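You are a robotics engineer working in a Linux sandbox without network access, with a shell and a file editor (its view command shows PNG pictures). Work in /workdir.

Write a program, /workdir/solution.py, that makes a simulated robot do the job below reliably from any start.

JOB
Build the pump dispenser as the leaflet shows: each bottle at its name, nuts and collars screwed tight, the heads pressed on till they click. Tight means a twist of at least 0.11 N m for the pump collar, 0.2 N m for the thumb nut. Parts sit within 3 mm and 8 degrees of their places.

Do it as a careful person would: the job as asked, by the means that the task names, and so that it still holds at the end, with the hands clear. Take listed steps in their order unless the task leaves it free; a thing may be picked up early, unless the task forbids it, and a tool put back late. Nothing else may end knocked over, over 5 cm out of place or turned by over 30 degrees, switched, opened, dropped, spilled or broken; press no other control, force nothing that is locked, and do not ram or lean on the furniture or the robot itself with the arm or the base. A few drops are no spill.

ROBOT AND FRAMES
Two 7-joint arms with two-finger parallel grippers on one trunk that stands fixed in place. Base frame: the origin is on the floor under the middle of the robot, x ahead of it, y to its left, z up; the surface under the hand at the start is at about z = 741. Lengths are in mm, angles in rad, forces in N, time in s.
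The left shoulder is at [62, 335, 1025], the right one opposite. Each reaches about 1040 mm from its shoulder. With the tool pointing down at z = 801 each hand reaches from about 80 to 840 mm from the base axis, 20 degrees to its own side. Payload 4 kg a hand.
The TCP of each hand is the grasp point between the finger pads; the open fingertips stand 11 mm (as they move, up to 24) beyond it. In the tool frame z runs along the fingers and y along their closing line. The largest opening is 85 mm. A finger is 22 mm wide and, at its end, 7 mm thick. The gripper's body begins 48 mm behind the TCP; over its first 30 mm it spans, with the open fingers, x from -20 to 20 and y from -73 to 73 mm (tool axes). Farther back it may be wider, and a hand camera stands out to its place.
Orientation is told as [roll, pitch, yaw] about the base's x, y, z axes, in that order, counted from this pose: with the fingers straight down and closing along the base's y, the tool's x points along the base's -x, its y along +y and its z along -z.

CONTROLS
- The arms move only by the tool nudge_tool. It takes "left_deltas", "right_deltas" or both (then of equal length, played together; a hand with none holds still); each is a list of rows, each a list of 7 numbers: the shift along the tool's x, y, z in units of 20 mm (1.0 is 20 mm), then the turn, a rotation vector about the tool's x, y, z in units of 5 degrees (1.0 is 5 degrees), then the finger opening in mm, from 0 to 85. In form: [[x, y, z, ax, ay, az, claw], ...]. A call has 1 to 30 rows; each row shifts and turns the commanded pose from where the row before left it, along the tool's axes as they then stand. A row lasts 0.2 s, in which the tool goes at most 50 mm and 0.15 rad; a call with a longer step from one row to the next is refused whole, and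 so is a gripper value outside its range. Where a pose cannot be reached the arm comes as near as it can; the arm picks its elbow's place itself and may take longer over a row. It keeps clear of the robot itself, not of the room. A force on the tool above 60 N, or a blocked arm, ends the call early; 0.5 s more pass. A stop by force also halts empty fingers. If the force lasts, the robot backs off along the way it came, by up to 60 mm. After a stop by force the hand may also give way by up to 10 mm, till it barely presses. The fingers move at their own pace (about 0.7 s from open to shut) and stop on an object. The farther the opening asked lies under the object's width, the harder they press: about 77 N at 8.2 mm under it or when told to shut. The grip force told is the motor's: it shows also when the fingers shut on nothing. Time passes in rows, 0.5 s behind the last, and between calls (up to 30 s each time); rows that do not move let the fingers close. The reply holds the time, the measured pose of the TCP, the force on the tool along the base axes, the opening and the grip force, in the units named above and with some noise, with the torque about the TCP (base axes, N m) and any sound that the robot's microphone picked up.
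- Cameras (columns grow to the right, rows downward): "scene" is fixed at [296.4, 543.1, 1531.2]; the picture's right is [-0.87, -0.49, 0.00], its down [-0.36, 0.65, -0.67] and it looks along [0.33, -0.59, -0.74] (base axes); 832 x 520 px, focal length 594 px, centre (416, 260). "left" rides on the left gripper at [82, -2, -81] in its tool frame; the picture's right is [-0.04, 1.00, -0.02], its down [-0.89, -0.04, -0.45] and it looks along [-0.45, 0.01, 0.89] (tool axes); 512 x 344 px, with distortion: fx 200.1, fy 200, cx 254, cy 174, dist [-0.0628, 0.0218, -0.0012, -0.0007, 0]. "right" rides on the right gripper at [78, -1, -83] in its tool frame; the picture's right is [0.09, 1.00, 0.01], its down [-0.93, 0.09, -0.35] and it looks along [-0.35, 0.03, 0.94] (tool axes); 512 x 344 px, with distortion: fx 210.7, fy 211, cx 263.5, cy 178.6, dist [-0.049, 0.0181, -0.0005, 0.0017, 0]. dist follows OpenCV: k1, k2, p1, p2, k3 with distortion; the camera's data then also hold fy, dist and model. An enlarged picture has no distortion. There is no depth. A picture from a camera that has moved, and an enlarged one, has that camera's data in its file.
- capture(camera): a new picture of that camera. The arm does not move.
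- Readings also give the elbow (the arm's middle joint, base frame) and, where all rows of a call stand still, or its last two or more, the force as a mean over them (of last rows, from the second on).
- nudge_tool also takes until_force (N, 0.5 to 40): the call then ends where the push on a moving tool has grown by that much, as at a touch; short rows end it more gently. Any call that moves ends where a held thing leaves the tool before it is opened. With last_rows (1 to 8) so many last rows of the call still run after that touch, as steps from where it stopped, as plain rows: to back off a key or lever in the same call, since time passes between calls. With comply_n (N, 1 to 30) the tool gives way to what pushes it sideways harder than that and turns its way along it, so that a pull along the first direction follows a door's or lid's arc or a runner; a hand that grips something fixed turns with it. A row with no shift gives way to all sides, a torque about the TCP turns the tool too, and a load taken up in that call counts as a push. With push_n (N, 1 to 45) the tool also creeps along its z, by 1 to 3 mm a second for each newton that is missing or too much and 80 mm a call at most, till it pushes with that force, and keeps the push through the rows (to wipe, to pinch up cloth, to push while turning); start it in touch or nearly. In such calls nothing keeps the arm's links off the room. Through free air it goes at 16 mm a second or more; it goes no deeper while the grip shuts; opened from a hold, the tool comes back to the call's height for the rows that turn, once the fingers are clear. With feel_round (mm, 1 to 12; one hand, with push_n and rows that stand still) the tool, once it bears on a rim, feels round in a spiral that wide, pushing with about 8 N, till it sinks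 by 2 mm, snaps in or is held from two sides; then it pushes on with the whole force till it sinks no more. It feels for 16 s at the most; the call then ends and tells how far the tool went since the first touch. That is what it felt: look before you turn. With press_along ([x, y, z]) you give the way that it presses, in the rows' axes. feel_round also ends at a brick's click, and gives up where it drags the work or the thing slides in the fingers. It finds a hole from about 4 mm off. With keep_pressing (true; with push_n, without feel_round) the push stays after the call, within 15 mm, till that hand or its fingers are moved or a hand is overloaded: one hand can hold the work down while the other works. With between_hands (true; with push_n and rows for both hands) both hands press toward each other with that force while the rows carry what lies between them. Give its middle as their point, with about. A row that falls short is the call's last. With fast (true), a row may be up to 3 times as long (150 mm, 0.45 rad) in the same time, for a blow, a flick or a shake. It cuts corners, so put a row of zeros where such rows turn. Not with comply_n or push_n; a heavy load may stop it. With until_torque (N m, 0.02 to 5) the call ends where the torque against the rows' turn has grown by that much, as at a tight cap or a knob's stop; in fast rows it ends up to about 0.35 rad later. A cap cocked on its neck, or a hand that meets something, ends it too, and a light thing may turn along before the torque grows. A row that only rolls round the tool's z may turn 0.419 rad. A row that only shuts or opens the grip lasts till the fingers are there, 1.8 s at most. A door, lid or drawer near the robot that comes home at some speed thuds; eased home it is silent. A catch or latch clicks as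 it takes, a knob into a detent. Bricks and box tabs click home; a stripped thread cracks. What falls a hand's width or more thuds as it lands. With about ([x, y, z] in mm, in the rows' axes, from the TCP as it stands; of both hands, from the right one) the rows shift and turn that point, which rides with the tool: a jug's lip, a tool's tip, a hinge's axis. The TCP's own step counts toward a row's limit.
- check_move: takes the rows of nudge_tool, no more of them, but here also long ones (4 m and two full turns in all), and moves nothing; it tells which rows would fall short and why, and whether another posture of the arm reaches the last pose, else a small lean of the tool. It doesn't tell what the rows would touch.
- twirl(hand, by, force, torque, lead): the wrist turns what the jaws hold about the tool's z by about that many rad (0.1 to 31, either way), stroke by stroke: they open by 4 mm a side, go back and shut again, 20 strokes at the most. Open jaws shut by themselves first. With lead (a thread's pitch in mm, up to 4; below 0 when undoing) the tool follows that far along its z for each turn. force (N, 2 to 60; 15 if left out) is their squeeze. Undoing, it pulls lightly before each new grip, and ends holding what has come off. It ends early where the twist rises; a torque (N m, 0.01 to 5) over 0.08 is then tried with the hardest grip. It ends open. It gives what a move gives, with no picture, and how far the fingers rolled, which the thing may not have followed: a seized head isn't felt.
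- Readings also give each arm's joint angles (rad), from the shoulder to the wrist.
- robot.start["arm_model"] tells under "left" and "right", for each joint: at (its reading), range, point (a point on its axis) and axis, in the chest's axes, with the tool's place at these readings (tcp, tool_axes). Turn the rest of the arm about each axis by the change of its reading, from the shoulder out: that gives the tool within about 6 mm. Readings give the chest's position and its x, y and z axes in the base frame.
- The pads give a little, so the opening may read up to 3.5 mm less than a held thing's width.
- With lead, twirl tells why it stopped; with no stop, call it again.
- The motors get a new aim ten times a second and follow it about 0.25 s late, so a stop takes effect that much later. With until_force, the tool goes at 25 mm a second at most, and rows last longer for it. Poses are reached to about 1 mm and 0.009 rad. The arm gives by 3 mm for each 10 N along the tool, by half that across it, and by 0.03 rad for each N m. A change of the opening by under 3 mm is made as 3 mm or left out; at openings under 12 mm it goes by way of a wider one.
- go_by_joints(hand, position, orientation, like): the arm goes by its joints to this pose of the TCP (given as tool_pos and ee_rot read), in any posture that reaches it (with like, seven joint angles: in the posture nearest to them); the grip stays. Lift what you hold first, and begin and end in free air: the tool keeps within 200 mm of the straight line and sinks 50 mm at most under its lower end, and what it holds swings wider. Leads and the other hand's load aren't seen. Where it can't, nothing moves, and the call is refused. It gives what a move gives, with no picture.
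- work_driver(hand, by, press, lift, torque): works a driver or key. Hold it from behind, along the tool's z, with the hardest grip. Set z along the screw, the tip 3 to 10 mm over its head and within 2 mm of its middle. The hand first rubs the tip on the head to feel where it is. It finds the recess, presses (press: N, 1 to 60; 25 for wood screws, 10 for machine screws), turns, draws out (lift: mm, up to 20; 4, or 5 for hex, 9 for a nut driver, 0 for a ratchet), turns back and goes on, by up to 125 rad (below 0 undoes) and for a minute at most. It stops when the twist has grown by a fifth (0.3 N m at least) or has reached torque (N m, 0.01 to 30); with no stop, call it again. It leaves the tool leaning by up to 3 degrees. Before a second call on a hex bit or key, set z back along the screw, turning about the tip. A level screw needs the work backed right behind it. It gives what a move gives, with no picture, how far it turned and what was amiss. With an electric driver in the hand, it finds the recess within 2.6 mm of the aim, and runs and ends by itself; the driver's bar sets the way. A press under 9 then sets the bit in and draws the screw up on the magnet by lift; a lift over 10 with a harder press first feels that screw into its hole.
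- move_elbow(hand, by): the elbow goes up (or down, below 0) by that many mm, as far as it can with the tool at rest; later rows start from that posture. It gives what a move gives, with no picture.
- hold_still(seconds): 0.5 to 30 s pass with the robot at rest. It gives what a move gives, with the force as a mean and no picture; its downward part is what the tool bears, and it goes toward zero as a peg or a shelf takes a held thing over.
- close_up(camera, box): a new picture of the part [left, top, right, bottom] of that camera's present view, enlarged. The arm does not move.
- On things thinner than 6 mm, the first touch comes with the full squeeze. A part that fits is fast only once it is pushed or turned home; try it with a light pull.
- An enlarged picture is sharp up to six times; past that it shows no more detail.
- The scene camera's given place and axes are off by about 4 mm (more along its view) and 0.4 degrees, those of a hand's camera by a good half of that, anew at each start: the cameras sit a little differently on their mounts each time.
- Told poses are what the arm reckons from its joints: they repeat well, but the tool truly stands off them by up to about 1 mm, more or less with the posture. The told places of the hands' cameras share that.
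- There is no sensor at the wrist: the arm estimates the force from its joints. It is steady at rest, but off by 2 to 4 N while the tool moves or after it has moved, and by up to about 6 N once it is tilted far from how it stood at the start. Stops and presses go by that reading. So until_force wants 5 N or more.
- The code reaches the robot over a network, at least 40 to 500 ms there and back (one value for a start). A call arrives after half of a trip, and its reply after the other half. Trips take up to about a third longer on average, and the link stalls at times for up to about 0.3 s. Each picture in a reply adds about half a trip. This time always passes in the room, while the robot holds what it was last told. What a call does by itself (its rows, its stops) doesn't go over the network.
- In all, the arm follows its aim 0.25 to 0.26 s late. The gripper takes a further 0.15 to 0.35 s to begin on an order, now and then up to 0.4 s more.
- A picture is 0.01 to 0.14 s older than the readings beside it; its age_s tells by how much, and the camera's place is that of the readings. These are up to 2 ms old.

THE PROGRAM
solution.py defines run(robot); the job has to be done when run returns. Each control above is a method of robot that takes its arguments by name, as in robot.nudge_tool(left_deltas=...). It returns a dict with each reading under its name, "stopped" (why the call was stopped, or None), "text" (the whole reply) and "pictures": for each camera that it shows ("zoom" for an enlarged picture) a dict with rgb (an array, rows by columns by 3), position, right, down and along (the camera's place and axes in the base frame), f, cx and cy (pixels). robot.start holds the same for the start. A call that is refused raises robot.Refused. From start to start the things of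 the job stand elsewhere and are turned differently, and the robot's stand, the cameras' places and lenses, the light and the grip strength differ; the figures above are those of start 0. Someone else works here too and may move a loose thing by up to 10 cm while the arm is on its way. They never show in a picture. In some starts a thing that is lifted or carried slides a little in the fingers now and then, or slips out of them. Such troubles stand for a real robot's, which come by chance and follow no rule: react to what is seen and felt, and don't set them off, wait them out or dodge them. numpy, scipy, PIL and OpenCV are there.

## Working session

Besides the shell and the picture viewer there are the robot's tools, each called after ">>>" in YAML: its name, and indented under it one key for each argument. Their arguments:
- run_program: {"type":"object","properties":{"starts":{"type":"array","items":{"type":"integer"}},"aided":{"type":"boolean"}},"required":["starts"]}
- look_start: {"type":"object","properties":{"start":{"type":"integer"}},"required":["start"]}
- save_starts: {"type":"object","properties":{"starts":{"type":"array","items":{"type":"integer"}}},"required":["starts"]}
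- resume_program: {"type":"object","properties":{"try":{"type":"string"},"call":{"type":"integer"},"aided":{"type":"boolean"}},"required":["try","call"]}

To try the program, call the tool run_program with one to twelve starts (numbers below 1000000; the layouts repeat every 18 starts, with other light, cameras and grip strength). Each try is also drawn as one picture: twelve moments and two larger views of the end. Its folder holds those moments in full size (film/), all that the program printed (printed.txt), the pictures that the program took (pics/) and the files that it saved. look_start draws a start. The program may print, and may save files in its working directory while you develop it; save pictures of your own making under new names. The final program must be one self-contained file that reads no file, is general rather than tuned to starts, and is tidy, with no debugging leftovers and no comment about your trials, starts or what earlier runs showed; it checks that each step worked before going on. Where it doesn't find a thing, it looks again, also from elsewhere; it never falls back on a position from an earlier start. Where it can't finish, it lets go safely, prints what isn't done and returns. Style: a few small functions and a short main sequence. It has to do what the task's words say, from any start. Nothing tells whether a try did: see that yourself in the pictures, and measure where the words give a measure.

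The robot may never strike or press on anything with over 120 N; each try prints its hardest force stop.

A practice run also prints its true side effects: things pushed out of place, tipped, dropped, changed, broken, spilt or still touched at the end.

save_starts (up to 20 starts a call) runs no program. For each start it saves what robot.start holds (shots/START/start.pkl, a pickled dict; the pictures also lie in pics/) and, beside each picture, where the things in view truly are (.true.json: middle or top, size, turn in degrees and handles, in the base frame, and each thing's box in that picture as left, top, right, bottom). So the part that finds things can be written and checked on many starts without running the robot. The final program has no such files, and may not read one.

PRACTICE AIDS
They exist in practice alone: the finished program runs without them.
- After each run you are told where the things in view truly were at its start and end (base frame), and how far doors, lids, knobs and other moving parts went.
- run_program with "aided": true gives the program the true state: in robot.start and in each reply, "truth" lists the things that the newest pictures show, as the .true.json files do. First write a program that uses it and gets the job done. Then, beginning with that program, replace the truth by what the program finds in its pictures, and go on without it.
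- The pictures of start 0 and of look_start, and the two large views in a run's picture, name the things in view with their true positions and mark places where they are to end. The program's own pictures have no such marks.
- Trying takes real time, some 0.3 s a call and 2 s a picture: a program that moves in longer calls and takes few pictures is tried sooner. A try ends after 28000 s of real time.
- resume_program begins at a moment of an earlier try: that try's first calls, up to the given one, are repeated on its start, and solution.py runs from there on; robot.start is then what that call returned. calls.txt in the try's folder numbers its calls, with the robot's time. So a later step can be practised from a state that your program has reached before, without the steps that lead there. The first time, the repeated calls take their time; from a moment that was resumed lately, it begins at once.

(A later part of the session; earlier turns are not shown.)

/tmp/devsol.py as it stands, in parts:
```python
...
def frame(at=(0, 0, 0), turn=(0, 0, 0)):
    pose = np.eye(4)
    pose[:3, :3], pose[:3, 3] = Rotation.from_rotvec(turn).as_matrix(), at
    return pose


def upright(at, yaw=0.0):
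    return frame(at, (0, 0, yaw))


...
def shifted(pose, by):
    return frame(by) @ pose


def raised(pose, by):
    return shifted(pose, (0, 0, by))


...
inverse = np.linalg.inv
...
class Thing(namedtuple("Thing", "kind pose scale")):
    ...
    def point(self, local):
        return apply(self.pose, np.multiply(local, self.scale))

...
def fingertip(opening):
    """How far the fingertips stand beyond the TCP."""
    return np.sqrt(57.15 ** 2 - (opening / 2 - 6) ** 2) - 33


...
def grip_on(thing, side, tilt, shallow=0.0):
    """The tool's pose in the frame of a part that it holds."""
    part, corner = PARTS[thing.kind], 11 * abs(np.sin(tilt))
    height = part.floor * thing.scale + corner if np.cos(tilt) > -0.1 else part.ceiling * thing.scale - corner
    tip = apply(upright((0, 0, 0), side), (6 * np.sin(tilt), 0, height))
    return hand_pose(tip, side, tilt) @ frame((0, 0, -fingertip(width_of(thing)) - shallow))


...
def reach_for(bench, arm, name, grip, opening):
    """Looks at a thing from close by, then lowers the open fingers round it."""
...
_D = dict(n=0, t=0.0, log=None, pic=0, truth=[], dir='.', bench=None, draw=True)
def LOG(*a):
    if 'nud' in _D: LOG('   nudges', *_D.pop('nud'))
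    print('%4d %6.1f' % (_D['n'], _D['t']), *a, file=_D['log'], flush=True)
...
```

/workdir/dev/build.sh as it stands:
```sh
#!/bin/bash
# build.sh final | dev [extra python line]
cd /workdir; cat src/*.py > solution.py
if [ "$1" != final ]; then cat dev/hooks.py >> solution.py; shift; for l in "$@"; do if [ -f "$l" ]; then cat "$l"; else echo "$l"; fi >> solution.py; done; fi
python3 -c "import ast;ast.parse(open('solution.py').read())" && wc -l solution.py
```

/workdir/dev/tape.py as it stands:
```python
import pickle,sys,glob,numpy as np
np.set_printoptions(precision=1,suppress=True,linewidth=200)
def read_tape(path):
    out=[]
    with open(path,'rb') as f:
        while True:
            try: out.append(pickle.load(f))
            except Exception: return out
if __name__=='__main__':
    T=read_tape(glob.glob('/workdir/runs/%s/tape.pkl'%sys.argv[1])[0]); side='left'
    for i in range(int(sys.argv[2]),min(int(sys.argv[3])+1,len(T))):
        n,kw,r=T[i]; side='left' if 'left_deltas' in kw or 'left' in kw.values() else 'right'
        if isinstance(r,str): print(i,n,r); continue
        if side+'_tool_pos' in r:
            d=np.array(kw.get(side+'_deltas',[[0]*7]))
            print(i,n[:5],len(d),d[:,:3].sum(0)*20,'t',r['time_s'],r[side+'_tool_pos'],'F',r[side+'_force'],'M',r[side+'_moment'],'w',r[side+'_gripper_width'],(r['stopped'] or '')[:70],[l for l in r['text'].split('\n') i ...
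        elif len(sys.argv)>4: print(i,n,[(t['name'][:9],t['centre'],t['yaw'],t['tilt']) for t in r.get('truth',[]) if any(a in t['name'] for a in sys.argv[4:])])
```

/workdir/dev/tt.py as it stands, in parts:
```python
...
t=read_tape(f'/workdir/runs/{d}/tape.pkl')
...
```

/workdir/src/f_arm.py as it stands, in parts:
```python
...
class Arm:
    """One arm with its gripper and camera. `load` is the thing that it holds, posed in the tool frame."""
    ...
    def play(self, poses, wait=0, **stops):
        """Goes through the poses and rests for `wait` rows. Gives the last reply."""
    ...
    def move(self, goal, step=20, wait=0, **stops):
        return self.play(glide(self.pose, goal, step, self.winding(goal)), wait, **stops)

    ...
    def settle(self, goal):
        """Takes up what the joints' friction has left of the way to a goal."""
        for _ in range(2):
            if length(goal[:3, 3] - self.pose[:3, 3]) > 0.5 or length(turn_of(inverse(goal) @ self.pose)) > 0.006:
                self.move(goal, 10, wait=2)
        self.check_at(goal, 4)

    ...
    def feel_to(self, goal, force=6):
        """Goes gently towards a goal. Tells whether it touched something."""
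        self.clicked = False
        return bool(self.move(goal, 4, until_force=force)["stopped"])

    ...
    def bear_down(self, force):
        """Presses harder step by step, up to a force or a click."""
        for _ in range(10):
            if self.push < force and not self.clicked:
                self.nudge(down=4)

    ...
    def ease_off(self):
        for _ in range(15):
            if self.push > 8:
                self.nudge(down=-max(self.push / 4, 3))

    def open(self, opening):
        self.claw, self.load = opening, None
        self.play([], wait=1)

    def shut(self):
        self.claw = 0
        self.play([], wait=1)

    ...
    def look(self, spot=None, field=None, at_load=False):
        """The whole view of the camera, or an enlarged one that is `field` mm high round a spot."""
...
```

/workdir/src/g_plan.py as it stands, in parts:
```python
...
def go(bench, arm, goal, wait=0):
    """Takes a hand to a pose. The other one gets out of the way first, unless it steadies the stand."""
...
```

```bash
cd /workdir && ls runs | tail -30 && cat dev/hooks.py && cat dev/lib.py && cat dev/ht.py dev/tt.py
```

```text
041_start46
042_start54
042_start55
042_start56
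042_start59
043_start52
043_start53
043_start56
043_start57
043_start58
043_start74
044_start1000
044_start1001
044_start1002
044_start1003
044_start1004
044_start1005
044_start1006
044_start1007
044_start1008
044_start1009
044_start1010
044_start1011
046_start1002
046_start1003
046_start1005
046_start1006
046_start1008
046_start1011
047_start1002


# ================= dev hooks =================
import pickle, time, os, traceback, sys
np.set_printoptions(precision=1, suppress=True, linewidth=200)
_D = dict(n=0, t=0.0, log=None, pic=0, truth=[], dir='.', bench=None, draw=True)
def LOG(*a):
    if 'nud' in _D: LOG('   nudges', *_D.pop('nud'))
    print('%4d %6.1f' % (_D['n'], _D['t']), *a, file=_D['log'], flush=True)
_print = print
MAX_TROUBLES = 4
def print(*a, **k):
    _print(*a, **k)
    if 'file' not in k and _D['log'] and _D['log'] is not sys.stdout: LOG('PRINT', *a)
    if 'file' not in k and str(a[0]).startswith('Trouble'):
        _D['troubles'] = _D.get('troubles', 0) + 1
        if _D['troubles'] >= MAX_TROUBLES: raise EndOfTape('too many troubles')
class EndOfTape(BaseException): pass
def read_tape(path):
    out = []
    with open(path, 'rb') as f:
        while True:
            try: out.append(pickle.load(f))
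            except Exception: return out
class Proxy:
    def __init__(s, robot, tape=None, upto=0):
        s._r, s._tape, s._upto = robot, tape, upto
        s.Refused = robot.Refused if robot else type('Refused', (Exception,), {})
        s.start = tape[0][2] if tape else robot.start
        s._f = open('tape.pkl', 'wb') if robot else None
        s._save('start', {}, s.start)
    def _save(s, name, kw, r):
        if s._f: pickle.dump((name, kw, r if isinstance(r, str) else dict(r)), s._f); s._f.flush()
    def __getattr__(s, name):
        def call(**kw):
            _D['n'] += 1
            if s._tape and _D['n'] <= s._upto:
                if _D['n'] >= len(s._tape): raise EndOfTape('end')
                nm, _, r = s._tape[_D['n']]
                if nm != name: raise EndOfTape('diverged at %d: %s vs %s' % (_D['n'], nm, name))
            elif s._r is None: raise EndOfTape('upto')
            else:
                try: r = getattr(s._r, name)(**kw)
                except s.Refused as e: r = str(e)
            s._save(name, kw, r)
            if isinstance(r, str): LOG('REFUSED', name, r); raise s.Refused(r)
            _D['t'] = r.get('time_s', _D['t'])
            if r.get('truth') and r.get('pictures'): _D['truth'] = r['truth']; _jumps(r['truth'])
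            if 'feel_round' in kw: LOG('   round', [l for l in r['text'].split('\n') if 'touch' in l or 'fe' in l[:30]])
            extra = [l[:110] for l in r['text'].split('\n') if 'heard' in l or 'reach' in l or 'short' in l]
            if name == 'twirl': LOG('   twirl', kw['torque'], 'rolled', r.get('fingers rolled'), 'z', r[kw['hand'] + '_tool_pos'][2], (r['stopped'] or '')[-50:], extra or '')
            elif extra or (r.get('stopped') and 'until_force' not in kw): LOG('   !', name, r.get('stopped'), extra)
            return r
        return call
def _jumps(T):
    known = _D.setdefault('known', []); b = _D['bench']
    hands = [a.held.middle for a in b.arms if a.load] if b else []
    for t in T:
        c = np.array(t['centre'])
        if any(length(c - h) < 25 for h in hands): continue
        if not any(k['name'] == t['name'] and length(c - k['centre']) < 12 and abs(k['tilt'] - t['tilt']) < 10 for k in known):
            known.append(t)
            if sum(k['name'] == t['name'] for k in known) > {'dip': 3, 'pum': 3, 'thu': 2}.get(t['name'][:3], 1) and not (b and any(length(x.middle - c) < 16 and abs(np.degrees(x.lean) - t['tilt']) < 10 for x in b.things.values())):
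                LOG('TRUTH', t['name'], t['centre'], 'yaw', t['yaw'], 'tilt', t['tilt'])
def _desc(x):
    if isinstance(x, Thing): return '%s@%s y%.1f l%.1f' % (x.kind, x.at if x.stands else x.middle, np.degrees(x.yaw if abs(x.pose[2, 2]) > .9 else heading(x.pose[:, 2])), np.degrees(x.lean))
    if isinstance(x, Plan): return '%s side%d tilt%d' % (x.arm.side, round(np.degrees(wrapped(heading(x.grip[:, 1]) + np.pi / 2))), round(np.degrees(np.arctan2(x.grip[2, 0], -x.grip[2, 2]))))
    if isinstance(x, Arm): return x.side
    if type(x) is tuple and len(x) == 2: return '%s %.2f' % (_desc(x[0]), x[1])
    if isinstance(x, (str, int, float, bool, np.bool_)): return str(x)
    return ''
def _trace(name, result=False):
    f = globals()[name]
    def g(*a, **k):
        if a and isinstance(a[0], Bench): _D['bench'] = a[0]
        LOG(name.upper(), *filter(None, map(_desc, a)))
        r = f(*a, **k)
        if result: LOG('  ->', _desc(r))
        return r
    globals()[name] = g
def _overlay(view, things, others, label):
    if not _D['draw']: return
    im = (255 * (view.rgb / 255.) ** .75).astype('u1')[:, :, ::-1].copy()
    im[(view.open == 0) & (np.indices(view.open.shape).sum(0) % 6 == 0)] = (255, 0, 255)
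    for t, col in zip(things, ((0, 0, 255), (0, 255, 0))):
        p, w = shown_edges(view, t, others)
        for u in view.project(t.point(p)): cv2.circle(im, tuple(int(v) for v in np.round(u)), 1, col, -1)
    cv2.putText(im, '%d %s' % (_D['n'], label), (4, 16), 0, .55, (255, 255, 0), 2)
    os.makedirs(_D['dir'] + '/dbg', exist_ok=True)
    cv2.imwrite(_D['dir'] + '/dbg/%04d_%s.jpg' % (_D['n'], label.split()[0] + '_' + things[0].kind), im)
_fit = fit
def fit(thing, views, freedom, reach=3.0, others=(), axes=None):
    r = _fit(thing, views, freedom, reach, others, axes)
    if axes is not None and len(views) == 1:
        if freedom[0] > 1: thing = _D['held']
        if freedom[0] == 1: thing = thing.posed(axes)
        _D['held'] = thing
        d = inverse(axes) @ r[0].pose @ inverse(thing.pose) @ axes
        LOG('   hand', thing.kind, 'shift', d[:3, 3], 'turn', np.degrees(turn_of(d)), 'share %.2f' % r[1])
        for t in _D['truth'] if freedom[0] >= 1 else []:
            if length(np.array(t['centre']) - thing.middle) < 30 and {'pump': 'dip'}.get(thing.kind, thing.kind) in t['name']:
                LOG('      true in tool', apply(inverse(axes), t['centre']), 'yaw %d' % np.degrees(wrapped(np.radians(t['yaw']) - heading(axes[:, 0]))), 'tilt', t['tilt'])
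        _overlay(views[0], [thing, r[0]], others, '%s %.2f' % ('slid' if freedom[0] > 1 else 'hand', r[1]))
    return r
_recognise = recognise
def recognise(guess, views, spread, swing, others=(), level=False):
    r = _recognise(guess, views, spread, swing, others, level)
    if len(views) == 1:
        LOG('   see', _desc(r[0]), 'moved', r[0].at - guess.at, '%.1f' % np.degrees(wrapped(r[0].yaw - guess.yaw)), 'share %.2f' % r[1])
        _overlay(views[0], [guess, r[0]], others, 'see %.2f' % r[1])
    return r
_find = find
def find(sample, *a, **k):
    r = _find(sample, *a, **k); 
    if len(a) < 4 or k: LOG('   find', *['%s %.2f |' % (_desc(t), s) for t, s in sorted(r, key=lambda p: -p[1])[:4 if a[1] > 5 else 1]])
    return r
_suspects = suspects
def suspects(*a):
    t0 = time.time(); r = _suspects(*a); LOG('   suspects %.0fs' % (time.time() - t0), *['%s %.2f |' % (_desc(t), s) for t, s in r[:3]]); return r
_feel = Arm.feel_to
def _feel_to(s, goal, *a, **k):
    r = _feel(s, goal, *a, **k); LOG('   feel', r, 'off', s.pose[:3, 3] - goal[:3, 3], 'push', s.push); return r
Arm.feel_to = _feel_to
_unfold = Arm.unfold
def _unfold2(s): LOG('   ! UNFOLD', s.side, s.joints); _unfold(s)
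Arm.unfold = _unfold2
_shut = Arm.shut
def _shut2(s): _shut(s); LOG('   shut', s.width, 'at', s.pose[:3, 3], 'roll %.1f' % s.joints[6])
Arm.shut = _shut2
_nudge = Arm.nudge
def _nudge2(s, down=0., turn=0.):
    r = _nudge(s, down, turn); _D.setdefault('nud', []).append('%.2f' % s.twist if turn else '[%+d z%.1f F%.0f%s]' % (down, s.pose[2, 3], s.push, ' SNAP' * ('snap' in r['text'])))
    return r
Arm.nudge = _nudge2
for _n in 'take_stock survey pick_up set_down draw_stand_near insert screw_down fit_part withdraw park steady_stand track_down rake_out aim_nozzle'.split():
    if _n in globals(): _trace(_n)
for _n in 'tighten'.split():
    if _n in globals(): _trace(_n, True)
_look = Arm.look
def _look2(s, *a, **k):
    v = _look(s, *a, **k); b = _D['bench']
    with open(_D['dir'] + '/looks.pkl', 'ab') as f:
        pickle.dump(dict(n=_D['n'], side=s.side, err=s.mount_error, pose=s.pose, width=s.width, load=s.load and tuple(s.load), args=a, kw=k,
                         things={n: tuple(t) for n, t in b.things.items()}, missing=set(b.missing), seats=dict(b.seats), table=b.table, truth=_D['truth']), f)
    return v
Arm.look = _look2
_run = run
def run(robot):
    _D['log'] = open('log.txt', 'w'); t0 = time.time()
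    tape = read_tape('/workdir/runs/%s/tape.pkl' % RESUME[0]) if RESUME else None
    try: _run(Proxy(robot, tape, RESUME[1] if RESUME else 0))
    except EndOfTape as e: LOG('CUT', e); _print('cut:', e)
    except BaseException: LOG(traceback.format_exc()); _print(traceback.format_exc()[-600:])
    LOG('END real %.0f' % (time.time() - t0))
def replay(folder, upto=10 ** 9, log=None, draw=False):
    _D.update(log=log or open(os.devnull, 'w'), dir='/tmp', n=0, draw=draw)
    try: _run(Proxy(None, read_tape('/workdir/runs/%s/tape.pkl' % folder), upto))
    except EndOfTape as e: _print('tape:', e)
    return _D['bench']
RESUME = None
import glob,pickle,time,sys
for _f in sorted(glob.glob('/workdir/src/*.py')): exec(compile(open(_f).read(),_f,'exec'))
np.set_printoptions(precision=2,suppress=True,linewidth=200)
def draw(view,things,k=1,others=(),col=(0,255,0)):
    im=cv2.resize((255*(view.rgb/255.)**.75).astype('u1')[:,:,::-1].copy(),None,fx=k,fy=k,interpolation=cv2.INTER_CUBIC)
    for t in things:
        p,w=shown_edges(view,t,others)
        for u in (view.project(t.point(p))+.5)*k-.5: cv2.circle(im,tuple(np.round(u).astype(int)),0,col,-1)
    return im
def tile(ims,cols,out='/tmp/a.png',k=1):
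    h=max(i.shape[0] for i in ims); w=max(i.shape[1] for i in ims); M=np.zeros((h*((len(ims)+cols-1)//cols),w*cols,3),'u1')
    for n,i in enumerate(ims): M[n//cols*h:n//cols*h+i.shape[0],n%cols*w:n%cols*w+i.shape[1]]=i
    cv2.imwrite(out,cv2.resize(M,None,fx=k,fy=k,interpolation=cv2.INTER_AREA))
def mkview(c,e=np.eye(4)):
    v=View(c,e)
    for lo,hi in hand_boxes(c['width'])[:5]:
        m=np.sign(hi-lo)*3; v.hide(apply(c['tool'],list(itertools.product(*zip(lo-m,hi+m)))))
    return v
sys.path.insert(0,'/workdir/dev'); from tr import truth
NAMES={'stand':'stand','bottle':'bottle','bar':'bar','nut':'nut','pump':'dip','collar':'collar','head':'head','rack':'rack'}
def true_things(T):
    k=[t for t in T if 'stand' in t['name']][0]['size'][0]/270; out=[]
    for t in T:
        kind=[a for a,b in NAMES.items() if b in t['name']][0]
        p=upright([*t['centre'][:2],t['centre'][2]-t['size'][2]/2],np.radians(t['yaw']))
        if kind=='head': p=p@frame((0,12.25*k,0))
        out.append(Thing(kind,p,k))
    return out
from tape import read_tape
class _Bot:
    def __init__(s,tape): s.start=tape[0][2]; s.reply=None
    def close_up(s,**k): return s.reply
    capture=close_up
def looks(folder,want=lambda L:True):
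    """yields (L, arm, view) with the current code"""
    tape=read_tape(f'/workdir/runs/{folder}/tape.pkl'); bot=_Bot(tape); arms={s:Arm(bot,s) for s in('left','right')}
    for L in read_tape(f'/workdir/runs/{folder}/looks.pkl'):
        if not want(L): continue
        a=arms[L['side']]; a.mount_error,a.pose,a.width=L['err'],L['pose'],L['width']; a.load=L['load'] and Thing(*L['load']); bot.reply=tape[L['n']][2]
        L['things']={n:Thing(*t) for n,t in L['things'].items()}
        yield L,a,a.look(*L['args'],**L['kw'])
import json,os
class PicBot:
    """views of a run from its pics folder (no tape needed)"""
    def __init__(s,folder):
        s.dir=f'/workdir/runs/{folder}'; n=folder.split('start')[1]
        if os.path.exists(s.dir+'/tape.pkl'): s.start=pickle.load(open(s.dir+'/tape.pkl','rb'))[2]
        else: s.start=pickle.load(open(f'/workdir/shots/{n}/start.pkl','rb'))
        s.files=sorted((f for f in glob.glob(s.dir+'/pics/*.png') if '/000_' not in f),key=lambda f:int(f.split('/')[-1].split('_')[0]))
        s.wide=[f for f in s.files if 'zoom' not in f]; s.bench=Bench(s)
    def pic(s,f): return dict(json.load(open(f[:-3]+'json')),rgb=cv2.imread(f)[:,:,::-1].copy())
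    def capture(s,camera): return {'pictures':{camera:s.p}}
    def view(s,f,side=None,width=85):
        a=s.bench.arms[(side or f.split('_')[-1][:-4])=='right']; s.p=s.pic(f); a.pose=View(s.p,a).told@inverse(a.mount); a.width=width
        return a.look()
exec(open('/workdir/dev/lib.py').read())
import re
for d in sys.argv[1:]:
    t=read_tape(f'/workdir/runs/{d}/tape.pkl'); L=open(f'/workdir/runs/{d}/log.txt').read().split('\n')
    for j,l in enumerate(L):
        if 'heard: snap' not in l: continue
        i=int(l.split()[0]); pick=[x for x in L[:j] if 'PICK_UP head' in x][-1].split()[4:]; s=pick[1]; r=t[i][2]
        k=next(k for k in range(i,len(t)) if t[k][0]=='close_up'); p=np.array(r[s+'_tool_pos'])
        h=min((x for x in t[k][2]['truth'] if 'head' in x['name']),key=lambda x:length(np.array(x['centre'])[:2]-p[:2]))
        arm=Arm(_Bot(t),s); arm.read(r); f=np.array(r[s+'_force']); m=np.array(r[s+'_moment'])
        o=next(k for k in range(i,len(t)) if t[k][1].get(s+'_deltas',[[0]])[-1][-1]>0); f2=np.array(t[o-1][2][s+'_force'])
        if h['tilt']>=int(os.environ.get('MIN',0)) or f[2]>20: print(d[:3],d[9:],i,*pick,'TILT',h['tilt'],'F tool',(f@arm.pose[:3,:3]).round(),'release',(f2@arm.pose[:3,:3]).round(),'w',r[s+'_gripper_width'])
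        else: print('.',end='')
import sys; sys.path.insert(0,'/workdir/dev')
from tape import read_tape
d,a,b,name=sys.argv[1],int(sys.argv[2]),int(sys.argv[3]),sys.argv[4].split(',')
t=read_tape(f'/workdir/runs/{d}/tape.pkl')
for i in range(a,min(b+1,len(t))):
    n,k,r=t[i]
    if isinstance(r,str): continue
    s=[x for x in('left','right') if x+'_deltas' in k or k.get('camera')==x or k.get('hand')==x][0]
    print(i,n[:5],r.get(s+'_tool_pos',''),r.get(s+'_force',''),r.get(s+'_moment',''),r.get(s+'_gripper_width',''),[(x['name'][-4:],x['centre'],x['yaw'],x['tilt']) for x in r.get('truth',[]) if any(m in x['name'] for m in name)] if r.get('pictures') else '')
```

```bash
cd /workdir && MIN=0 python3 dev/ht.py $(ls runs | grep -E '^0(39|40|42|43|46)_' ) 2>&1 | tail -80
```

```text
039 30 584 1 left side75 tilt7 TILT 0 F tool [ 2. -2. -4.] release [ 2. -2. -4.] w 22.5
039 30 604 2 left side75 tilt7 TILT 0 F tool [ 0. -0. -1.] release [ 0. -0. -1.] w 22.5
039 30 626 3 right side-135 tilt15 TILT 0 F tool [ 2. -0.  0.] release [ 2. -0.  0.] w 22.0
039 33 524 1 right side120 tilt0 TILT 2 F tool [ -6.   4. -12.] release [-3.  3. -4.] w 20.8
039 33 548 2 right side120 tilt15 TILT 0 F tool [-1.  1. -1.] release [-1.  1. -1.] w 20.8
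039 33 571 3 right side120 tilt7 TILT 2 F tool [ -1.   8. -16.] release [ 1.  8. -6.] w 20.8
039 42 521 1 left side45 tilt7 TILT 1 F tool [ 1.  4. -3.] release [ 1.  4. -3.] w 24.3
039 42 544 2 right side90 tilt0 TILT 0 F tool [ -3.   1. -13.] release [-1. -0. -6.] w 24.3
039 42 568 3 right side90 tilt0 TILT 1 F tool [ -3.  -3. -16.] release [ 1. -4. -5.] w 24.3
039 43 556 1 left side60 tilt7 TILT 0 F tool [ -4.  -3. -24.] release [-2. -1. -8.] w 21.6
039 43 589 2 right side120 tilt0 TILT 0 F tool [ -2.  -5. -21.] release [-1. -4. -6.] w 21.6
039 43 621 3 right side60 tilt0 TILT 0 F tool [ -2.   1. -20.] release [ 1. -0. -6.] w 21.6
040 44 508 1 left side75 tilt7 TILT 1 F tool [ 2. -7. -9.] release [ 2. -7. -7.] w 21.6
040 44 533 2 left side60 tilt7 TILT 1 F tool [ -3.   0. -13.] release [-2. -0. -6.] w 21.6
040 44 566 3 right side105 tilt0 TILT 0 F tool [  1.  -3. -27.] release [ 4. -4. -6.] w 21.6
040 45 521 1 left side75 tilt7 TILT 0 F tool [ -5.  -5. -19.] release [-4. -3. -8.] w 23.2
040 45 548 2 right side105 tilt0 TILT 1 F tool [  1.   5. -13.] release [ 3.  5. -6.] w 23.2
040 45 570 3 right side120 tilt0 TILT 0 F tool [  3.   1. -12.] release [ 3.  0. -6.] w 23.2
040 46 517 1 left side-60 tilt-15 TILT 1 F tool [ -6.   5. -19.] release [-3.  2. -6.] w 21.1
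040 46 546 2 right side120 tilt7 TILT 0 F tool [  4.   1. -20.] release [ 5.  1. -6.] w 21.1
040 46 571 3 right side90 tilt0 TILT 2 F tool [ 1.  1. -1.] release [ 1.  1. -1.] w 21.1
040 47 560 1 left side105 tilt7 TILT 0 F tool [  4.  -3. -27.] release [ 3. -1. -5.] w 23.9
040 47 596 2 left side60 tilt7 TILT 0 F tool [  1.   1. -28.] release [ 1. -0. -6.] w 23.9
040 47 632 3 right side90 tilt7 TILT 0 F tool [  2.   0. -27.] release [ 1. -1. -8.] w 24.3
040 49 503 1 left side75 tilt7 TILT 1 F tool [  1.  -2. -31.] release [ 3. -3. -7.] w 21.8
040 49 538 2 right side120 tilt15 TILT 1 F tool [  4.  -1. -29.] release [ 2. -2. -6.] w 21.8
040 49 570 3 right side120 tilt7 TILT 1 F tool [ -4.   0. -31.] release [-2. -2. -8.] w 21.8
040 50 507 1 right side120 tilt0 TILT 0 F tool [  2.  -1. -23.] release [ 4. -1. -5.] w 21.1
040 50 542 2 left side105 tilt38 TILT 4 F tool [ 14.  -4. -25.] release [ 5.  2. -5.] w 21.1
040 50 573 3 right side90 tilt0 TILT 3 F tool [  1.  -4. -22.] release [ 4. -4. -6.] w 21.1
042 54 507 1 left side-60 tilt-7 TILT 0 F tool [ 1. -0. -1.] release [ 1. -0. -1.] w 23.2
042 54 531 2 right side120 tilt7 TILT 0 F tool [ 1. -2. -2.] release [ 1. -2. -2.] w 23.2
042 54 581 3 right side90 tilt0 TILT 0 F tool [-3. -2. -1.] release [-3. -2. -1.] w 23.7
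042 55 807 1 left side75 tilt7 TILT 0 F tool [  3. -10. -28.] release [ 4. -4. -6.] w 20.9
042 55 924 2 left side60 tilt15 TILT 1 F tool [  3.   0. -30.] release [ 3.  1. -5.] w 20.9
042 55 981 3 right side75 tilt7 TILT 0 F tool [  2.  -2. -26.] release [ 4. -3. -7.] w 20.9
042 59 515 1 right side120 tilt0 TILT 1 F tool [-0.  1. -1.] release [-0.  1. -1.] w 22.8
042 59 562 2 right side75 tilt0 TILT 0 F tool [ 0.  1. -2.] release [ 0.  1. -2.] w 22.8
042 59 586 3 right side45 tilt-15 TILT 0 F tool [-0. -1. -2.] release [-0. -1. -2.] w 22.8
043 52 522 1 left side90 tilt7 TILT 0 F tool [  1.  -4. -19.] release [ 1. -2. -7.] w 23.5
043 52 550 2 right side105 tilt-7 TILT 1 F tool [ -1.  -5. -12.] release [ 2. -5. -4.] w 23.5
043 52 579 3 right side105 tilt0 TILT 1 F tool [  3.  -5. -18.] release [ 5. -4. -7.] w 23.5
043 53 565 1 left side60 tilt0 TILT 0 F tool [0. 2. 2.] release [0. 2. 2.] w 20.8
043 53 603 2 left side75 tilt0 TILT 0 F tool [ 2. -1.  2.] release [ 2. -1.  2.] w 21.1
043 53 626 3 right side90 tilt7 TILT 1 F tool [-0.  1. -8.] release [ 1.  0. -5.] w 21.1
043 56 593 1 right side105 tilt7 TILT 0 F tool [  2.  -4. -22.] release [ 3. -3. -6.] w 24.1
043 56 623 2 right side120 tilt0 TILT 1 F tool [ -3.  -4. -20.] release [ 1. -3. -7.] w 24.1
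043 56 655 3 right side105 tilt0 TILT 1 F tool [  2.  -2. -21.] release [ 3. -3. -6.] w 24.1
043 57 517 1 left side-60 tilt-15 TILT 0 F tool [ -3.   6. -17.] release [-1.  2. -5.] w 24.0
043 57 544 2 right side90 tilt0 TILT 1 F tool [-1.  0.  0.] release [-1.  0.  0.] w 24.0
043 57 567 3 right side90 tilt0 TILT 3 F tool [ -2.   6. -13.] release [ 0.  5. -5.] w 24.0
043 58 543 1 left side60 tilt7 TILT 0 F tool [  1.   3. -16.] release [ 2.  3. -5.] w 23.9
043 58 572 2 right side105 tilt7 TILT 2 F tool [ -3.  -2. -16.] release [-3. -3. -8.] w 23.9
043 58 597 3 right side105 tilt0 TILT 1 F tool [ 1. -1. -3.] release [ 1. -1. -3.] w 23.9
043 74 500 1 left side-30 tilt45 TILT 1 F tool [ 18.   9. -19.] release [ 4.  5. -5.] w 24.4
043 74 533 2 right side120 tilt0 TILT 0 F tool [  1.   1. -20.] release [ 3.  1. -6.] w 24.0
043 74 563 3 right side105 tilt0 TILT 1 F tool [ -6.   2. -22.] release [-2.  2. -6.] w 24.0
046 1002 517 1 left side75 tilt7 TILT 2 F tool [ -3.  10. -21.] release [-2.  9. -7.] w 22.1
046 1002 550 2 left side75 tilt7 TILT 1 F tool [ -1.   3. -26.] release [ 2.  1. -6.] w 22.3
046 1002 582 3 right side120 tilt7 TILT 10 F tool [ -5.   5. -20.] release [-2.  2. -6.] w 22.1
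046 1003 499 1 left side60 tilt7 TILT 1 F tool [-2.  1. -0.] release [-2.  1. -0.] w 21.7
046 1003 520 2 right side105 tilt15 TILT 0 F tool [-0.  1. -1.] release [-0.  1. -1.] w 21.7
046 1003 543 3 right side105 tilt7 TILT 0 F tool [ 1. -2. -2.] release [ 1. -2. -2.] w 21.7
046 1005 517 1 right side120 tilt0 TILT 1 F tool [  4.   2. -20.] release [ 6.  2. -6.] w 20.7
046 1005 548 2 right side120 tilt15 TILT 1 F tool [ -1.   3. -22.] release [-1.  1. -7.] w 20.7
046 1005 581 3 right side105 tilt7 TILT 7 F tool [ -4.   6. -27.] release [-0.  4. -6.] w 20.7
046 1006 583 1 left side60 tilt7 TILT 1 F tool [ -0.  -1. -12.] release [ 1. -2. -8.] w 22.4
046 1006 607 2 left side60 tilt7 TILT 1 F tool [-1.  1. -0.] release [-1.  1. -0.] w 22.4
046 1006 633 3 right side105 tilt0 TILT 0 F tool [ -1.  -4. -12.] release [ 1. -5. -5.] w 22.4
046 1008 663 1 left side-60 tilt-15 TILT 1 F tool [ -6.   1. -17.] release [-3. -0. -6.] w 23.7
046 1008 693 2 right side105 tilt7 TILT 0 F tool [  4.   1. -22.] release [ 2.  0. -8.] w 23.1
046 1008 725 3 right side90 tilt0 TILT 0 F tool [ -2.  -0. -23.] release [ 0. -1. -8.] w 23.7
046 1011 535 1 left side-60 tilt-15 TILT 0 F tool [ -6.   4. -17.] release [-3.  1. -5.] w 23.9
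046 1011 560 2 right side90 tilt0 TILT 1 F tool [  1.   7. -13.] release [ 1.  7. -7.] w 23.9
046 1011 590 3 right side90 tilt0 TILT 1 F tool [ -1.  -4. -18.] release [ 3. -4. -5.] w 23.9
```

```bash
cd /workdir && grep -n -A22 "INSERT.*head 3" runs/046_start1002/log.txt | cut -c1-260 | head -50; grep -n -A22 "INSERT.*head" runs/046_start1005/log.txt | cut -c1-260 | head -90
```

```text
277: 567 1846.8 INSERT right head 3 60 True
278- 569 1853.6    hand head shift [-1.   0.6  0. ] turn [ 0.  -0.   6.1] share 0.42
279- 569 1853.6       true in tool [  1.6 -14.1   6.8] yaw 1 tilt 0
280- 570 1853.6    see bar@[682.4  66.5 839.1] y70.1 l0.0 moved [-0.4  0.8  0. ] 0.3 share 0.84
281- 571 1853.6    see collar@[662.2  11.7 848.3] y25.1 l0.0 moved [-0.1  0.4  0. ] 0.0 share 0.88
282- 575 1863.0    feel True off [0.9 0.4 5.2] push 0.7
283- 576 1880.5    round ['the right tool went since the first touch: [-0.3, -0.4, -0.5]']
284- 582 1895.3    nudges [+4 z915.7 F13] [+4 z914.7 F17] [+4 z913.2 F19] [+4 z912.8 F24]
285- 582 1895.3    ! nudge_tool None ['heard: snap']
286- 589 1904.9    nudges [-4 z909.7 F14] [-3 z909.7 F9] [-3 z909.7 F5]
287- 589 1904.9 TRUTH pump head [649.0, 15.0, 892.0] yaw -117.0 tilt 10
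288- 589 1904.9    see head@[661.3  10.9 882.3] y-117.0 l0.0 moved [-4.6 -0.5  0. ] -7.0 share 0.67
289- 589 1904.9 AIM_NOZZLE head 3 60
290- 589 1904.9 STEADY_STAND left head@[661.3  10.9 882.3] y-117.0 l0.0
291- 593 1918.0    feel True off [ 0.1  0.4 29.5] push 1.8
292- 599 1929.0    nudges [+4 z771.0 F6] [+4 z771.0 F12] [+4 z771.0 F18] [+4 z770.9 F23]
293- 599 1929.0    see head@[660.9  11.  882.3] y-116.9 l0.0 moved [-0.4  0.1  0. ] 0.0 share 0.62
294- 601 1933.5    feel False off [-0.4  0.3  0.7] push 0.2
295- 604 1938.0    shut 22.1 at [661.1  11.8 910.2] roll -0.4
296- 615 1953.1    nudges [-5 z771.0 F16] [-4 z771.0 F11] [-3 z771.0 F7]
297- 615 1953.1    see bar@[681.1  68.2 839.1] y69.3 l0.0 moved [0.1 2.  0. ] -0.8 share 0.68
298- 616 1953.1    see head@[660.2  10.6 882.3] y-107.9 l0.0 moved [-0.  -2.6  0. ] 9.9 share 0.72
299- 616 1953.1 PARK
253: 503 1451.8 INSERT right head 1 -60 True
254- 505 1456.8    hand head shift [ 0.3  0.3 -0. ] turn [-0.  -0.   1.4] share 0.58
255- 505 1456.8       true in tool [ -0.8 -11.7   7.9] yaw -1 tilt 0
256- 506 1456.8    see bar@[638.  -95.4 838.9] y79.6 l0.0 moved [ 0.2 -0.3  0. ] -0.0 share 0.73
257- 507 1456.8    see collar@[647.4 -40.7 848.4] y49.6 l0.0 moved [-0.7  0.   0. ] 0.0 share 0.84
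258- 511 1464.3    feel True off [0.5 0.6 5.8] push 0.3
259- 512 1481.6    round ['the right tool went since the first touch: [-4.5, -1.3, -1.6]']
260- 517 1490.7    nudges [+4 z910.3 F11] [+4 z910.0 F16] [+4 z908.7 F18]
261- 517 1490.7    ! nudge_tool None ['heard: snap']
262- 524 1499.3    nudges [+4 z906.6 F20 SNAP] [-5 z905.7 F14] [-3 z905.8 F9] [-3 z905.9 F6]
263- 524 1499.3    see head@[646.5 -41.2 879.7] y-100.5 l0.0 moved [ 2.6 -0.9  0. ] -0.1 share 0.83
264- 524 1499.3 FIT_PART head 2 head 0
265- 524 1499.3 PICK_UP head 2 right side120 tilt15
266- 526 1505.3    see head@[ 754.1 -308.4  738.3] y-167.1 l0.0 moved [-0.6  0.7  0. ] 4.0 share 0.80
267- 528 1509.1    feel False off [ 0.4  0.7 -0.4] push -0.8
268- 531 1513.2    shut 20.7 at [ 750.2 -305.8  766.8] roll -0.9
269: 534 1516.2 INSERT right head 2 0 True
270- 536 1521.6    hand head shift [-0.2  0.4  0. ] turn [ 0.  -0.   0.8] share 0.39
271- 536 1521.6       true in tool [  0.4 -10.8   7.9] yaw 0 tilt 0
272- 537 1521.6    see bar@[638.4 -95.8 838.9] y79.7 l0.0 moved [1.9 0.  0. ] 0.1 share 0.92
273- 538 1521.6    see collar@[637.3 -95.8 848.4] y-25.3 l0.0 moved [-1.1 -0.   0. ] 0.0 share 0.89
274- 541 1527.6    feel False off [1.4 0.2 5.2] push 5.9
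275- 542 1544.5    round ['the right tool went since the first touch: [3.0, 1.7, -0.1]']
276- 548 1558.0    nudges [+4 z914.2 F13] [+4 z914.1 F18] [+4 z913.2 F21] [+4 z913.1 F26]
277- 548 1558.0    ! nudge_tool None ['heard: snap']
278- 555 1567.1    nudges [-5 z908.7 F15] [-3 z908.7 F10] [-3 z908.6 F6]
279- 555 1567.1    see head@[638.5 -95.2 879.7] y-101.3 l0.0 moved [-3.6 -0.9  0. ] -1.0 share 0.87
280- 555 1567.1 FIT_PART head 3 head 60
281- 555 1567.1 PICK_UP head 3 right side105 tilt7
282- 557 1572.8    see head@[ 663.6 -448.5  738.3] y-120.5 l0.0 moved [-0.9  0.1  0. ] -2.1 share 0.80
283- 559 1576.6    feel False off [-0.4 -1.   0.5] push -0.9
284- 562 1580.7    shut 20.7 at [ 661.8 -447.5  765.5] roll -0.0
285: 565 1583.8 INSERT right head 3 60 True
286- 567 1588.9    hand head shift [-0.7 -0.5 -0. ] turn [ 0.  -0.   3.9] share 0.54
287- 567 1588.9       true in tool [ -0.7 -11.7   8.4] yaw 0 tilt 0
288- 568 1588.9    see bar@[638.1 -96.6 838.9] y79.7 l0.0 moved [-0.4 -1.4  0. ] 0.0 share 0.78
289- 569 1588.9    see collar@[ 627.6 -150.5  848.6] y19.7 l0.0 moved [-0.5  0.9  0. ] 0.0 share 0.93
290- 573 1596.5    feel True off [0.4 0.2 6.1] push 0.7
291- 574 1613.8    round ['the right tool went since the first touch: [1.4, 2.2, -0.6]']
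292- 581 1628.7    nudges [+4 z913.3 F14] [+4 z912.3 F17] [+4 z912.3 F22] [+4 z910.8 F26]
293- 581 1628.7    ! nudge_tool None ['heard: snap']
294- 588 1638.0    nudges [+4 z907.2 F26 SNAP] [-6 z907.3 F18] [-4 z907.3 F10] [-3 z907.3 F6]
295- 588 1638.0    see head@[ 629.9 -149.2  879.7] y-98.6 l0.0 moved [-2.  -1.3  0. ] 1.7 share 0.69
296- 588 1638.0 PARK
297- 588 1638.0 WITHDRAW
298- 591 1644.5 PRINT The dispenser is built.
299- 591 1644.5 END real 2591
```

```bash
cd /workdir && python3 dev/tt.py 046_start1002 574 590 head,dip | cut -c1-420; cat > dev/x_tilt.py <<'EOF'
RESUME = ('046_start1002', 571)
def aim_nozzle(*a): pass
_ph = Arm.press_home
def _ph2(s):
    if _D['n'] > 571:
        head = s.held; pivot = head.pose @ frame((0, 0, 2))
        s.move(pivot @ frame(turn=(-0.15, 0, 0)) @ inverse(pivot) @ s.pose, 4, wait=2)
        LOG('tilted hand')
    return _ph(s)
Arm.press_home = _ph2
def park(bench):
    helper, arm = bench.arms; name = 'head 3'
    def truth(l):
        arm.look(bench.things[name].face, 80); LOG('CASE', l, arm.pose[2, 3].round(1), arm.push, [(t['name'][-4:], t['centre'], t['yaw'], t['tilt']) for t in _D['truth'] if ('head' in t['name'] or 'dip' in t['name']) and t['centre'][1] < 40 or 'stand' in t['name']])
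    truth('pressed')
    def top(side):
        head = bench.things[name]
        pose = upright(head.point((0, 0, 16))) @ shifted(head.pose @ grip_on(head, np.radians(side), 0), -(head.pose @ grip_on(head, np.radians(side), 0))[:3, 3]) @ frame((0, 0, -fingertip(0)))
        arm.claw = 0
        go(bench, arm, raised(pose, 8), wait=3); arm.settle(raised(pose, 8)); arm.feel_to(raised(pose, -8), 6); truth('touch')
        for f in (10, 18, 26):
            arm.bear_down(f); truth('press %d' % f)
        arm.ease_off(); arm.move(raised(arm.pose, 15), 8); truth('off')
    top(90)
    def force(angle):
        head = bench.things[name]
        reach_for(bench, arm, name, grip_on(head, np.radians(90), 0, 2), 38); arm.shut(); arm.play([], wait=2)
        pivot = bench.things[name].pose @ frame((0, 0, 7))
        arm.move(pivot @ frame(turn=(angle, 0, 0)) @ inverse(pivot) @ arm.pose, 4, wait=2); truth('forced %.2f' % angle); arm.open(38); truth('open')
        arm.move(raised(arm.pose, 30), 10)
    force(-0.2); top(90)
EOF
dev/build.sh dev dev/x_tilt.py
```

```text
574 nudge [659.2, 12.5, 925.3] [2.3, 1.1, -1.3] [-0.1, 0.33, -0.02] 22.3 
575 nudge [660.4, 12.0, 916.0] [3.1, 0.9, 0.7] [-0.15, 0.57, -0.02] 22.3 
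576 nudge [660.1, 11.5, 915.6] [-8.1, -2.8, 8.5] [-0.26, 0.24, -0.11] 22.3 
577 nudge [661.1, 11.2, 915.7] [-9.4, -4.2, 13.3] [-0.25, 0.34, -0.09] 22.3 
578 nudge [661.8, 11.3, 914.7] [-7.9, -5.1, 17.2] [-0.27, 0.4, 0.0] 22.3 
579 nudge [662.2, 11.1, 913.2] [-5.4, -2.5, 14.4] [-0.27, 0.27, -0.02] 22.1 
580 nudge [662.3, 11.1, 913.2] [-7.2, -3.7, 19.3] [-0.28, 0.29, -0.01] 22.1 
581 nudge [662.7, 11.2, 912.8] [-8.2, -4.7, 23.6] [-0.27, 0.35, -0.01] 22.1 
582 nudge [663.1, 11.3, 909.7] [-7.7, -5.1, 18.7] [-0.19, 0.25, -0.08] 22.1 
583 nudge [663.1, 11.3, 909.7] [-6.3, -4.1, 13.7] [-0.2, 0.18, -0.09] 22.1 
584 nudge [663.1, 11.3, 909.7] [-4.4, -3.1, 8.8] [-0.15, 0.16, -0.07] 22.1 
585 nudge [663.1, 11.3, 909.7] [-3.1, -2.1, 5.3] [-0.15, 0.11, -0.06] 22.1 
586 nudge [663.3, 11.4, 909.7] [-0.2, -0.9, -1.0] [0.12, 0.04, 0.1] 37.7 
587 nudge [663.3, 12.3, 939.8] [-0.5, -0.1, -1.2] [0.06, -0.03, -0.14] 37.7 
588 nudge [631.4, 10.5, 949.5] [2.3, 0.6, -1.7] [-0.01, 0.42, 0.0] 37.7 
589 close     [('pump', [702.0, 119.0, 828.0], 15.0, 0), ('pump', [681.0, 64.0, 828.0], 156.0, 0), ('pump', [659.0, 9.0, 828.0], -138.0, 0), ('head', [649.0, 15.0, 892.0], -117.0, 10), ('head', [691.0, 124.0, 890.0], -114.0, 1), ('head', [670.0, 68.0, 889.0], -111.0, 1)]
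590 nudge [397.4, -478.8, 1032.3] [1.2, 0.3, -0.5] [-0.02, 0.46, -0.1] 37.7 
1910 solution.py
```

>>> resume_program:
  try: "046_start1002"
  call: 571
  aided: true

```text
start 1002: the program ran to its end; ended at 2007 s after 75 calls; force stops 0; side effects: the hand isn't clear of pd head0; picture: runs/048_start1002/film.png
truly, at the start (base frame, mm): dispenser stand middle [712.0, 81.0, 795.0], turned -101.0 degrees; shampoo refill bottle middle [595.0, 439.0, 790.0], turned -135.0 degrees; dip tube pump middle [852.0, -134.0, 804.0], turned -19.0 degrees; conditioner refill bottle middle [692.0, 411.0, 790.0], turned -96.0 degrees; dip tube pump middle [848.0, -181.0, 804.0], turned 128.0 degrees; body wash refill bottle middle [724.0, 267.0, 790.0], turned -43.0 degrees; dip tube pump middle [843.0, -228.0, 804.0], turned -163.0 degrees; locking bar middle [503.0, 249.0, 743.0], turned 59.0 degrees; pump collar middle [742.0, -224.0, 742.0], turned -96.0 degrees; pump head middle [731.0, -164.0, 739.0], turned 127.0 degrees; pump collar middle [568.0, -77.0, 742.0], turned -87.0 degrees; pump head middle [621.0, 240.0, 739.0], turned -80.0 degrees; pump collar middle [676.0, -203.0, 742.0], turned -88.0 degrees; pump head middle [453.0, -165.0, 739.0], turned -106.0 degrees; thumb nut middle [613.0, 299.0, 738.0], turned -63.0 degrees; thumb nut middle [468.0, -95.0, 738.0], turned -64.0 degrees
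truly, at the end (base frame, mm): dispenser stand middle [681.0, 64.0, 795.0], turned -111.0 degrees; shampoo refill bottle middle [702.0, 120.0, 804.0], turned -111.0 degrees; dip tube pump middle [703.0, 120.0, 828.0], turned 15.0 degrees; conditioner refill bottle middle [681.0, 65.0, 804.0], turned -111.0 degrees; dip tube pump middle [682.0, 65.0, 828.0], turned 156.0 degrees; body wash refill bottle middle [661.0, 9.0, 804.0], turned -111.0 degrees; dip tube pump middle [661.0, 10.0, 828.0], turned -137.0 degrees; locking bar middle [681.0, 64.0, 842.0], turned 69.0 degrees; pump collar middle [661.0, 9.0, 858.0], turned 158.0 degrees; pump head middle [650.0, 15.0, 889.0], turned -116.0 degrees; pump collar middle [702.0, 120.0, 858.0], turned 153.0 degrees; pump head middle [692.0, 125.0, 890.0], turned -114.0 degrees; pump collar middle [681.0, 65.0, 858.0], turned 167.0 degrees; pump head middle [671.0, 69.0, 889.0], turned -110.0 degrees; thumb nut middle [721.0, 171.0, 853.0], turned -46.0 degrees; thumb nut middle [641.0, -42.0, 853.0], turned -68.0 degrees
The dispenser is built.
```

```bash
cd /workdir; awk '$1>570' runs/048_start1002/log.txt | cut -c1-260
```

```text
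 571 1853.6    see collar@[662.2  11.7 848.3] y25.1 l0.0 moved [-0.1  0.4  0. ] 0.0 share 0.88
 575 1892.6    feel True off [ 0.6 -0.1  5.7] push 0.8
 576 1910.1    round ['the right tool went since the first touch: [-3.5, 1.3, -0.6]']
 577 1911.8 tilted hand
 583 1923.2    nudges [+4 z915.5 F11] [+4 z915.2 F15] [+4 z913.4 F17] [+4 z913.1 F21]
 583 1923.2    ! nudge_tool None ['heard: snap']
 591 1934.4    nudges [+4 z909.8 F21 SNAP] [-5 z909.9 F15] [-3 z909.9 F11] [-3 z910.0 F8] [-3 z910.2 F5]
 591 1934.4    see head@[660.5  11.2 882.3] y-113.9 l0.0 moved [-3.2 -0.5  0. ] -3.9 share 0.75
 592 1934.4 CASE pressed 949.4 -1.0 [('tand', [681.0, 64.0, 795.0], -111.0, 0), ('pump', [659.0, 10.0, 828.0], -138.0, 0), ('head', [649.0, 16.0, 891.0], -116.0, 7)]
 596 1943.2    feel True off [ 1.3 -0.1  9. ] push -0.4
 597 1943.2 CASE touch 922.8 -0.4 [('tand', [681.0, 64.0, 795.0], -111.0, 0), ('pump', [660.0, 10.0, 828.0], -138.0, 0), ('head', [649.0, 16.0, 890.0], -117.0, 1)]
 601 1948.0    nudges [+4 z922.3 F4] [+4 z922.1 F9] [+4 z921.9 F13]
 601 1948.0 CASE press 10 921.9 13.1 [('tand', [681.0, 64.0, 795.0], -111.0, 0), ('pump', [660.0, 11.0, 828.0], -138.0, 0), ('head', [650.0, 16.0, 890.0], -117.0, 1)]
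 604 1951.5    nudges [+4 z921.5 F17] [+4 z920.9 F20]
 604 1951.5 CASE press 18 920.9 20.2 [('tand', [681.0, 64.0, 795.0], -111.0, 0), ('pump', [661.0, 11.0, 828.0], -138.0, 1), ('head', [651.0, 16.0, 889.0], -116.0, 1)]
 607 1954.8    nudges [+4 z920.5 F24] [+4 z920.2 F28]
 607 1954.8 CASE press 26 920.2 27.5 [('tand', [681.0, 64.0, 795.0], -111.0, 0), ('pump', [661.0, 10.0, 828.0], -138.0, 1), ('head', [651.0, 16.0, 888.0], -117.0, 2)]
 613 1962.4    nudges [-6 z920.3 F21] [-5 z920.4 F15] [-3 z920.5 F11] [-3 z920.7 F8]
 613 1962.4 CASE off 928.7 -1.3 [('tand', [681.0, 64.0, 795.0], -111.0, 0), ('pump', [661.0, 10.0, 828.0], -138.0, 0), ('head', [650.0, 16.0, 889.0], -117.0, 1)]
 615 1965.3    see head@[661.5  11.5 882.3] y-117.3 l0.0 moved [1.  0.3 0. ] -3.4 share 0.80
 617 1970.1    feel False off [0.9 1.1 0.4] push 0.3
 620 1974.8    shut 22.3 at [661.8  11.6 909.9] roll -0.9
 622 1977.7    ! nudge_tool None ['right hand out of reach, approached as far as the arm can: row 2 (row 2: joint 4 at its end (1 is at the shoul']
 623 1977.7 CASE forced -0.20 910.0 0.6 [('tand', [681.0, 64.0, 795.0], -111.0, 0), ('pump', [659.0, 11.0, 828.0], -137.0, 2), ('head', [650.0, 16.0, 890.0], -116.0, 5)]
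 625 1980.0 CASE open 909.0 0.3 [('tand', [681.0, 64.0, 795.0], -111.0, 0), ('pump', [660.0, 10.0, 828.0], -137.0, 0), ('head', [649.0, 16.0, 890.0], -116.0, 3)]
 626 1981.9    ! nudge_tool None ['right hand out of reach, approached as far as the arm can: row 2 (row 2: joint 4 at its end (1 is at the shoul']
 630 1989.1    feel True off [-0.3  0.6  7.3] push -0.4
 631 1989.1 CASE touch 921.1 -0.4 [('tand', [681.0, 64.0, 795.0], -111.0, 0), ('pump', [660.0, 10.0, 828.0], -137.0, 0), ('head', [649.0, 16.0, 889.0], -116.0, 0)]
 635 1994.0    nudges [+4 z920.9 F4] [+4 z921.1 F10] [+4 z921.0 F14]
 635 1994.0 CASE press 10 921.0 14.1 [('tand', [681.0, 64.0, 795.0], -111.0, 0), ('pump', [661.0, 10.0, 828.0], -137.0, 0), ('head', [650.0, 16.0, 889.0], -116.0, 0)]
 637 1995.8    nudges [+4 z920.6 F18]
 637 1995.8 CASE press 18 920.6 18.5 [('tand', [681.0, 64.0, 795.0], -111.0, 0), ('pump', [661.0, 10.0, 828.0], -137.0, 1), ('head', [651.0, 16.0, 889.0], -116.0, 1)]
 640 1999.1    nudges [+4 z920.4 F23] [+4 z920.3 F26]
 640 1999.1 CASE press 26 920.3 26.0 [('tand', [681.0, 64.0, 795.0], -111.0, 0), ('pump', [662.0, 10.0, 828.0], -137.0, 1), ('head', [652.0, 16.0, 888.0], -116.0, 2)]
 646 2006.8    nudges [-6 z920.4 F19] [-4 z920.5 F14] [-3 z920.7 F10] [-3 z920.8 F6]
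 646 2006.8 CASE off 929.3 -2.1 [('tand', [681.0, 64.0, 795.0], -111.0, 0), ('pump', [661.0, 10.0, 828.0], -137.0, 0), ('head', [650.0, 15.0, 889.0], -116.0, 1)]
 646 2006.8 PRINT The dispenser is built.
 646 2006.8 END real 388
```

```bash
cd /workdir; for d in runs/*; do n=$(grep -c "TRACK_DOWN" $d/log.txt 2>/dev/null); [ "${n:-0}" -gt 0 ] && echo $d $n $(grep -c DROP $d/log.txt) $(grep -c "GAVE UP" $d/log.txt) $(ls $d | tr '\n' ' '); done; df -h /workdir | tail -1; nproc; cat dev/ed.py
```

```text
runs/032_start6 10 9 2 calls.txt dbg film film.png log.txt looks.pkl pics printed.txt solution.py tape.pkl
runs/032_start9 5 3 3 calls.txt dbg film film.png log.txt looks.pkl pics printed.txt solution.py tape.pkl
runs/034_start14 2 0 0 calls.txt dbg film film.png log.txt looks.pkl pics printed.txt solution.py tape.pkl
runs/037_start12 2 0 0 calls.txt dbg film film.png log.txt looks.pkl pics printed.txt solution.py tape.pkl
runs/037_start15 5 0 0 calls.txt dbg film film.png log.txt looks.pkl pics printed.txt solution.py tape.pkl
runs/037_start3 1 0 0 calls.txt dbg film film.png log.txt looks.pkl pics printed.txt solution.py tape.pkl
runs/038_start15 1 0 0 calls.txt dbg film film.png log.txt looks.pkl pics printed.txt solution.py tape.pkl
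runs/039_start30 1 0 0 calls.txt dbg film film.png log.txt looks.pkl pics printed.txt solution.py tape.pkl
runs/039_start43 1 0 0 calls.txt dbg film film.png log.txt looks.pkl pics printed.txt solution.py tape.pkl
runs/040_start47 1 0 0 calls.txt dbg film film.png log.txt looks.pkl pics printed.txt solution.py tape.pkl
runs/042_start55 1 0 0 calls.txt dbg film film.png log.txt looks.pkl pics printed.txt solution.py tape.pkl
runs/042_start56 1 0 0 calls.txt dbg film film.png log.txt looks.pkl pics printed.txt solution.py tape.pkl
runs/043_start58 1 0 0 calls.txt dbg film film.png log.txt looks.pkl pics printed.txt solution.py tape.pkl
runs/046_start1006 1 0 0 calls.txt dbg film film.png log.txt looks.pkl pics printed.txt solution.py tape.pkl
runs/046_start1008 2 0 0 calls.txt dbg film film.png log.txt looks.pkl pics printed.txt solution.py tape.pkl
/dev/vda        252G  8.1G   74G  10% /
2
def sub(f,a,b):
    import glob
    f=glob.glob('/workdir/src/%s_*.py'%f)[0] if len(f)==1 else f
    s=open(f).read(); assert s.count(a)==1,(f,a,s.count(a)); open(f,'w').write(s.replace(a,b))
def cut(f,a,b,new):
    import glob
    f=glob.glob('/workdir/src/%s_*.py'%f)[0] if len(f)==1 else f
    s=open(f).read(); i=s.index(a); j=s.index(b,i+1) if b else len(s); open(f,'w').write(s[:i]+new+s[j:])
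```

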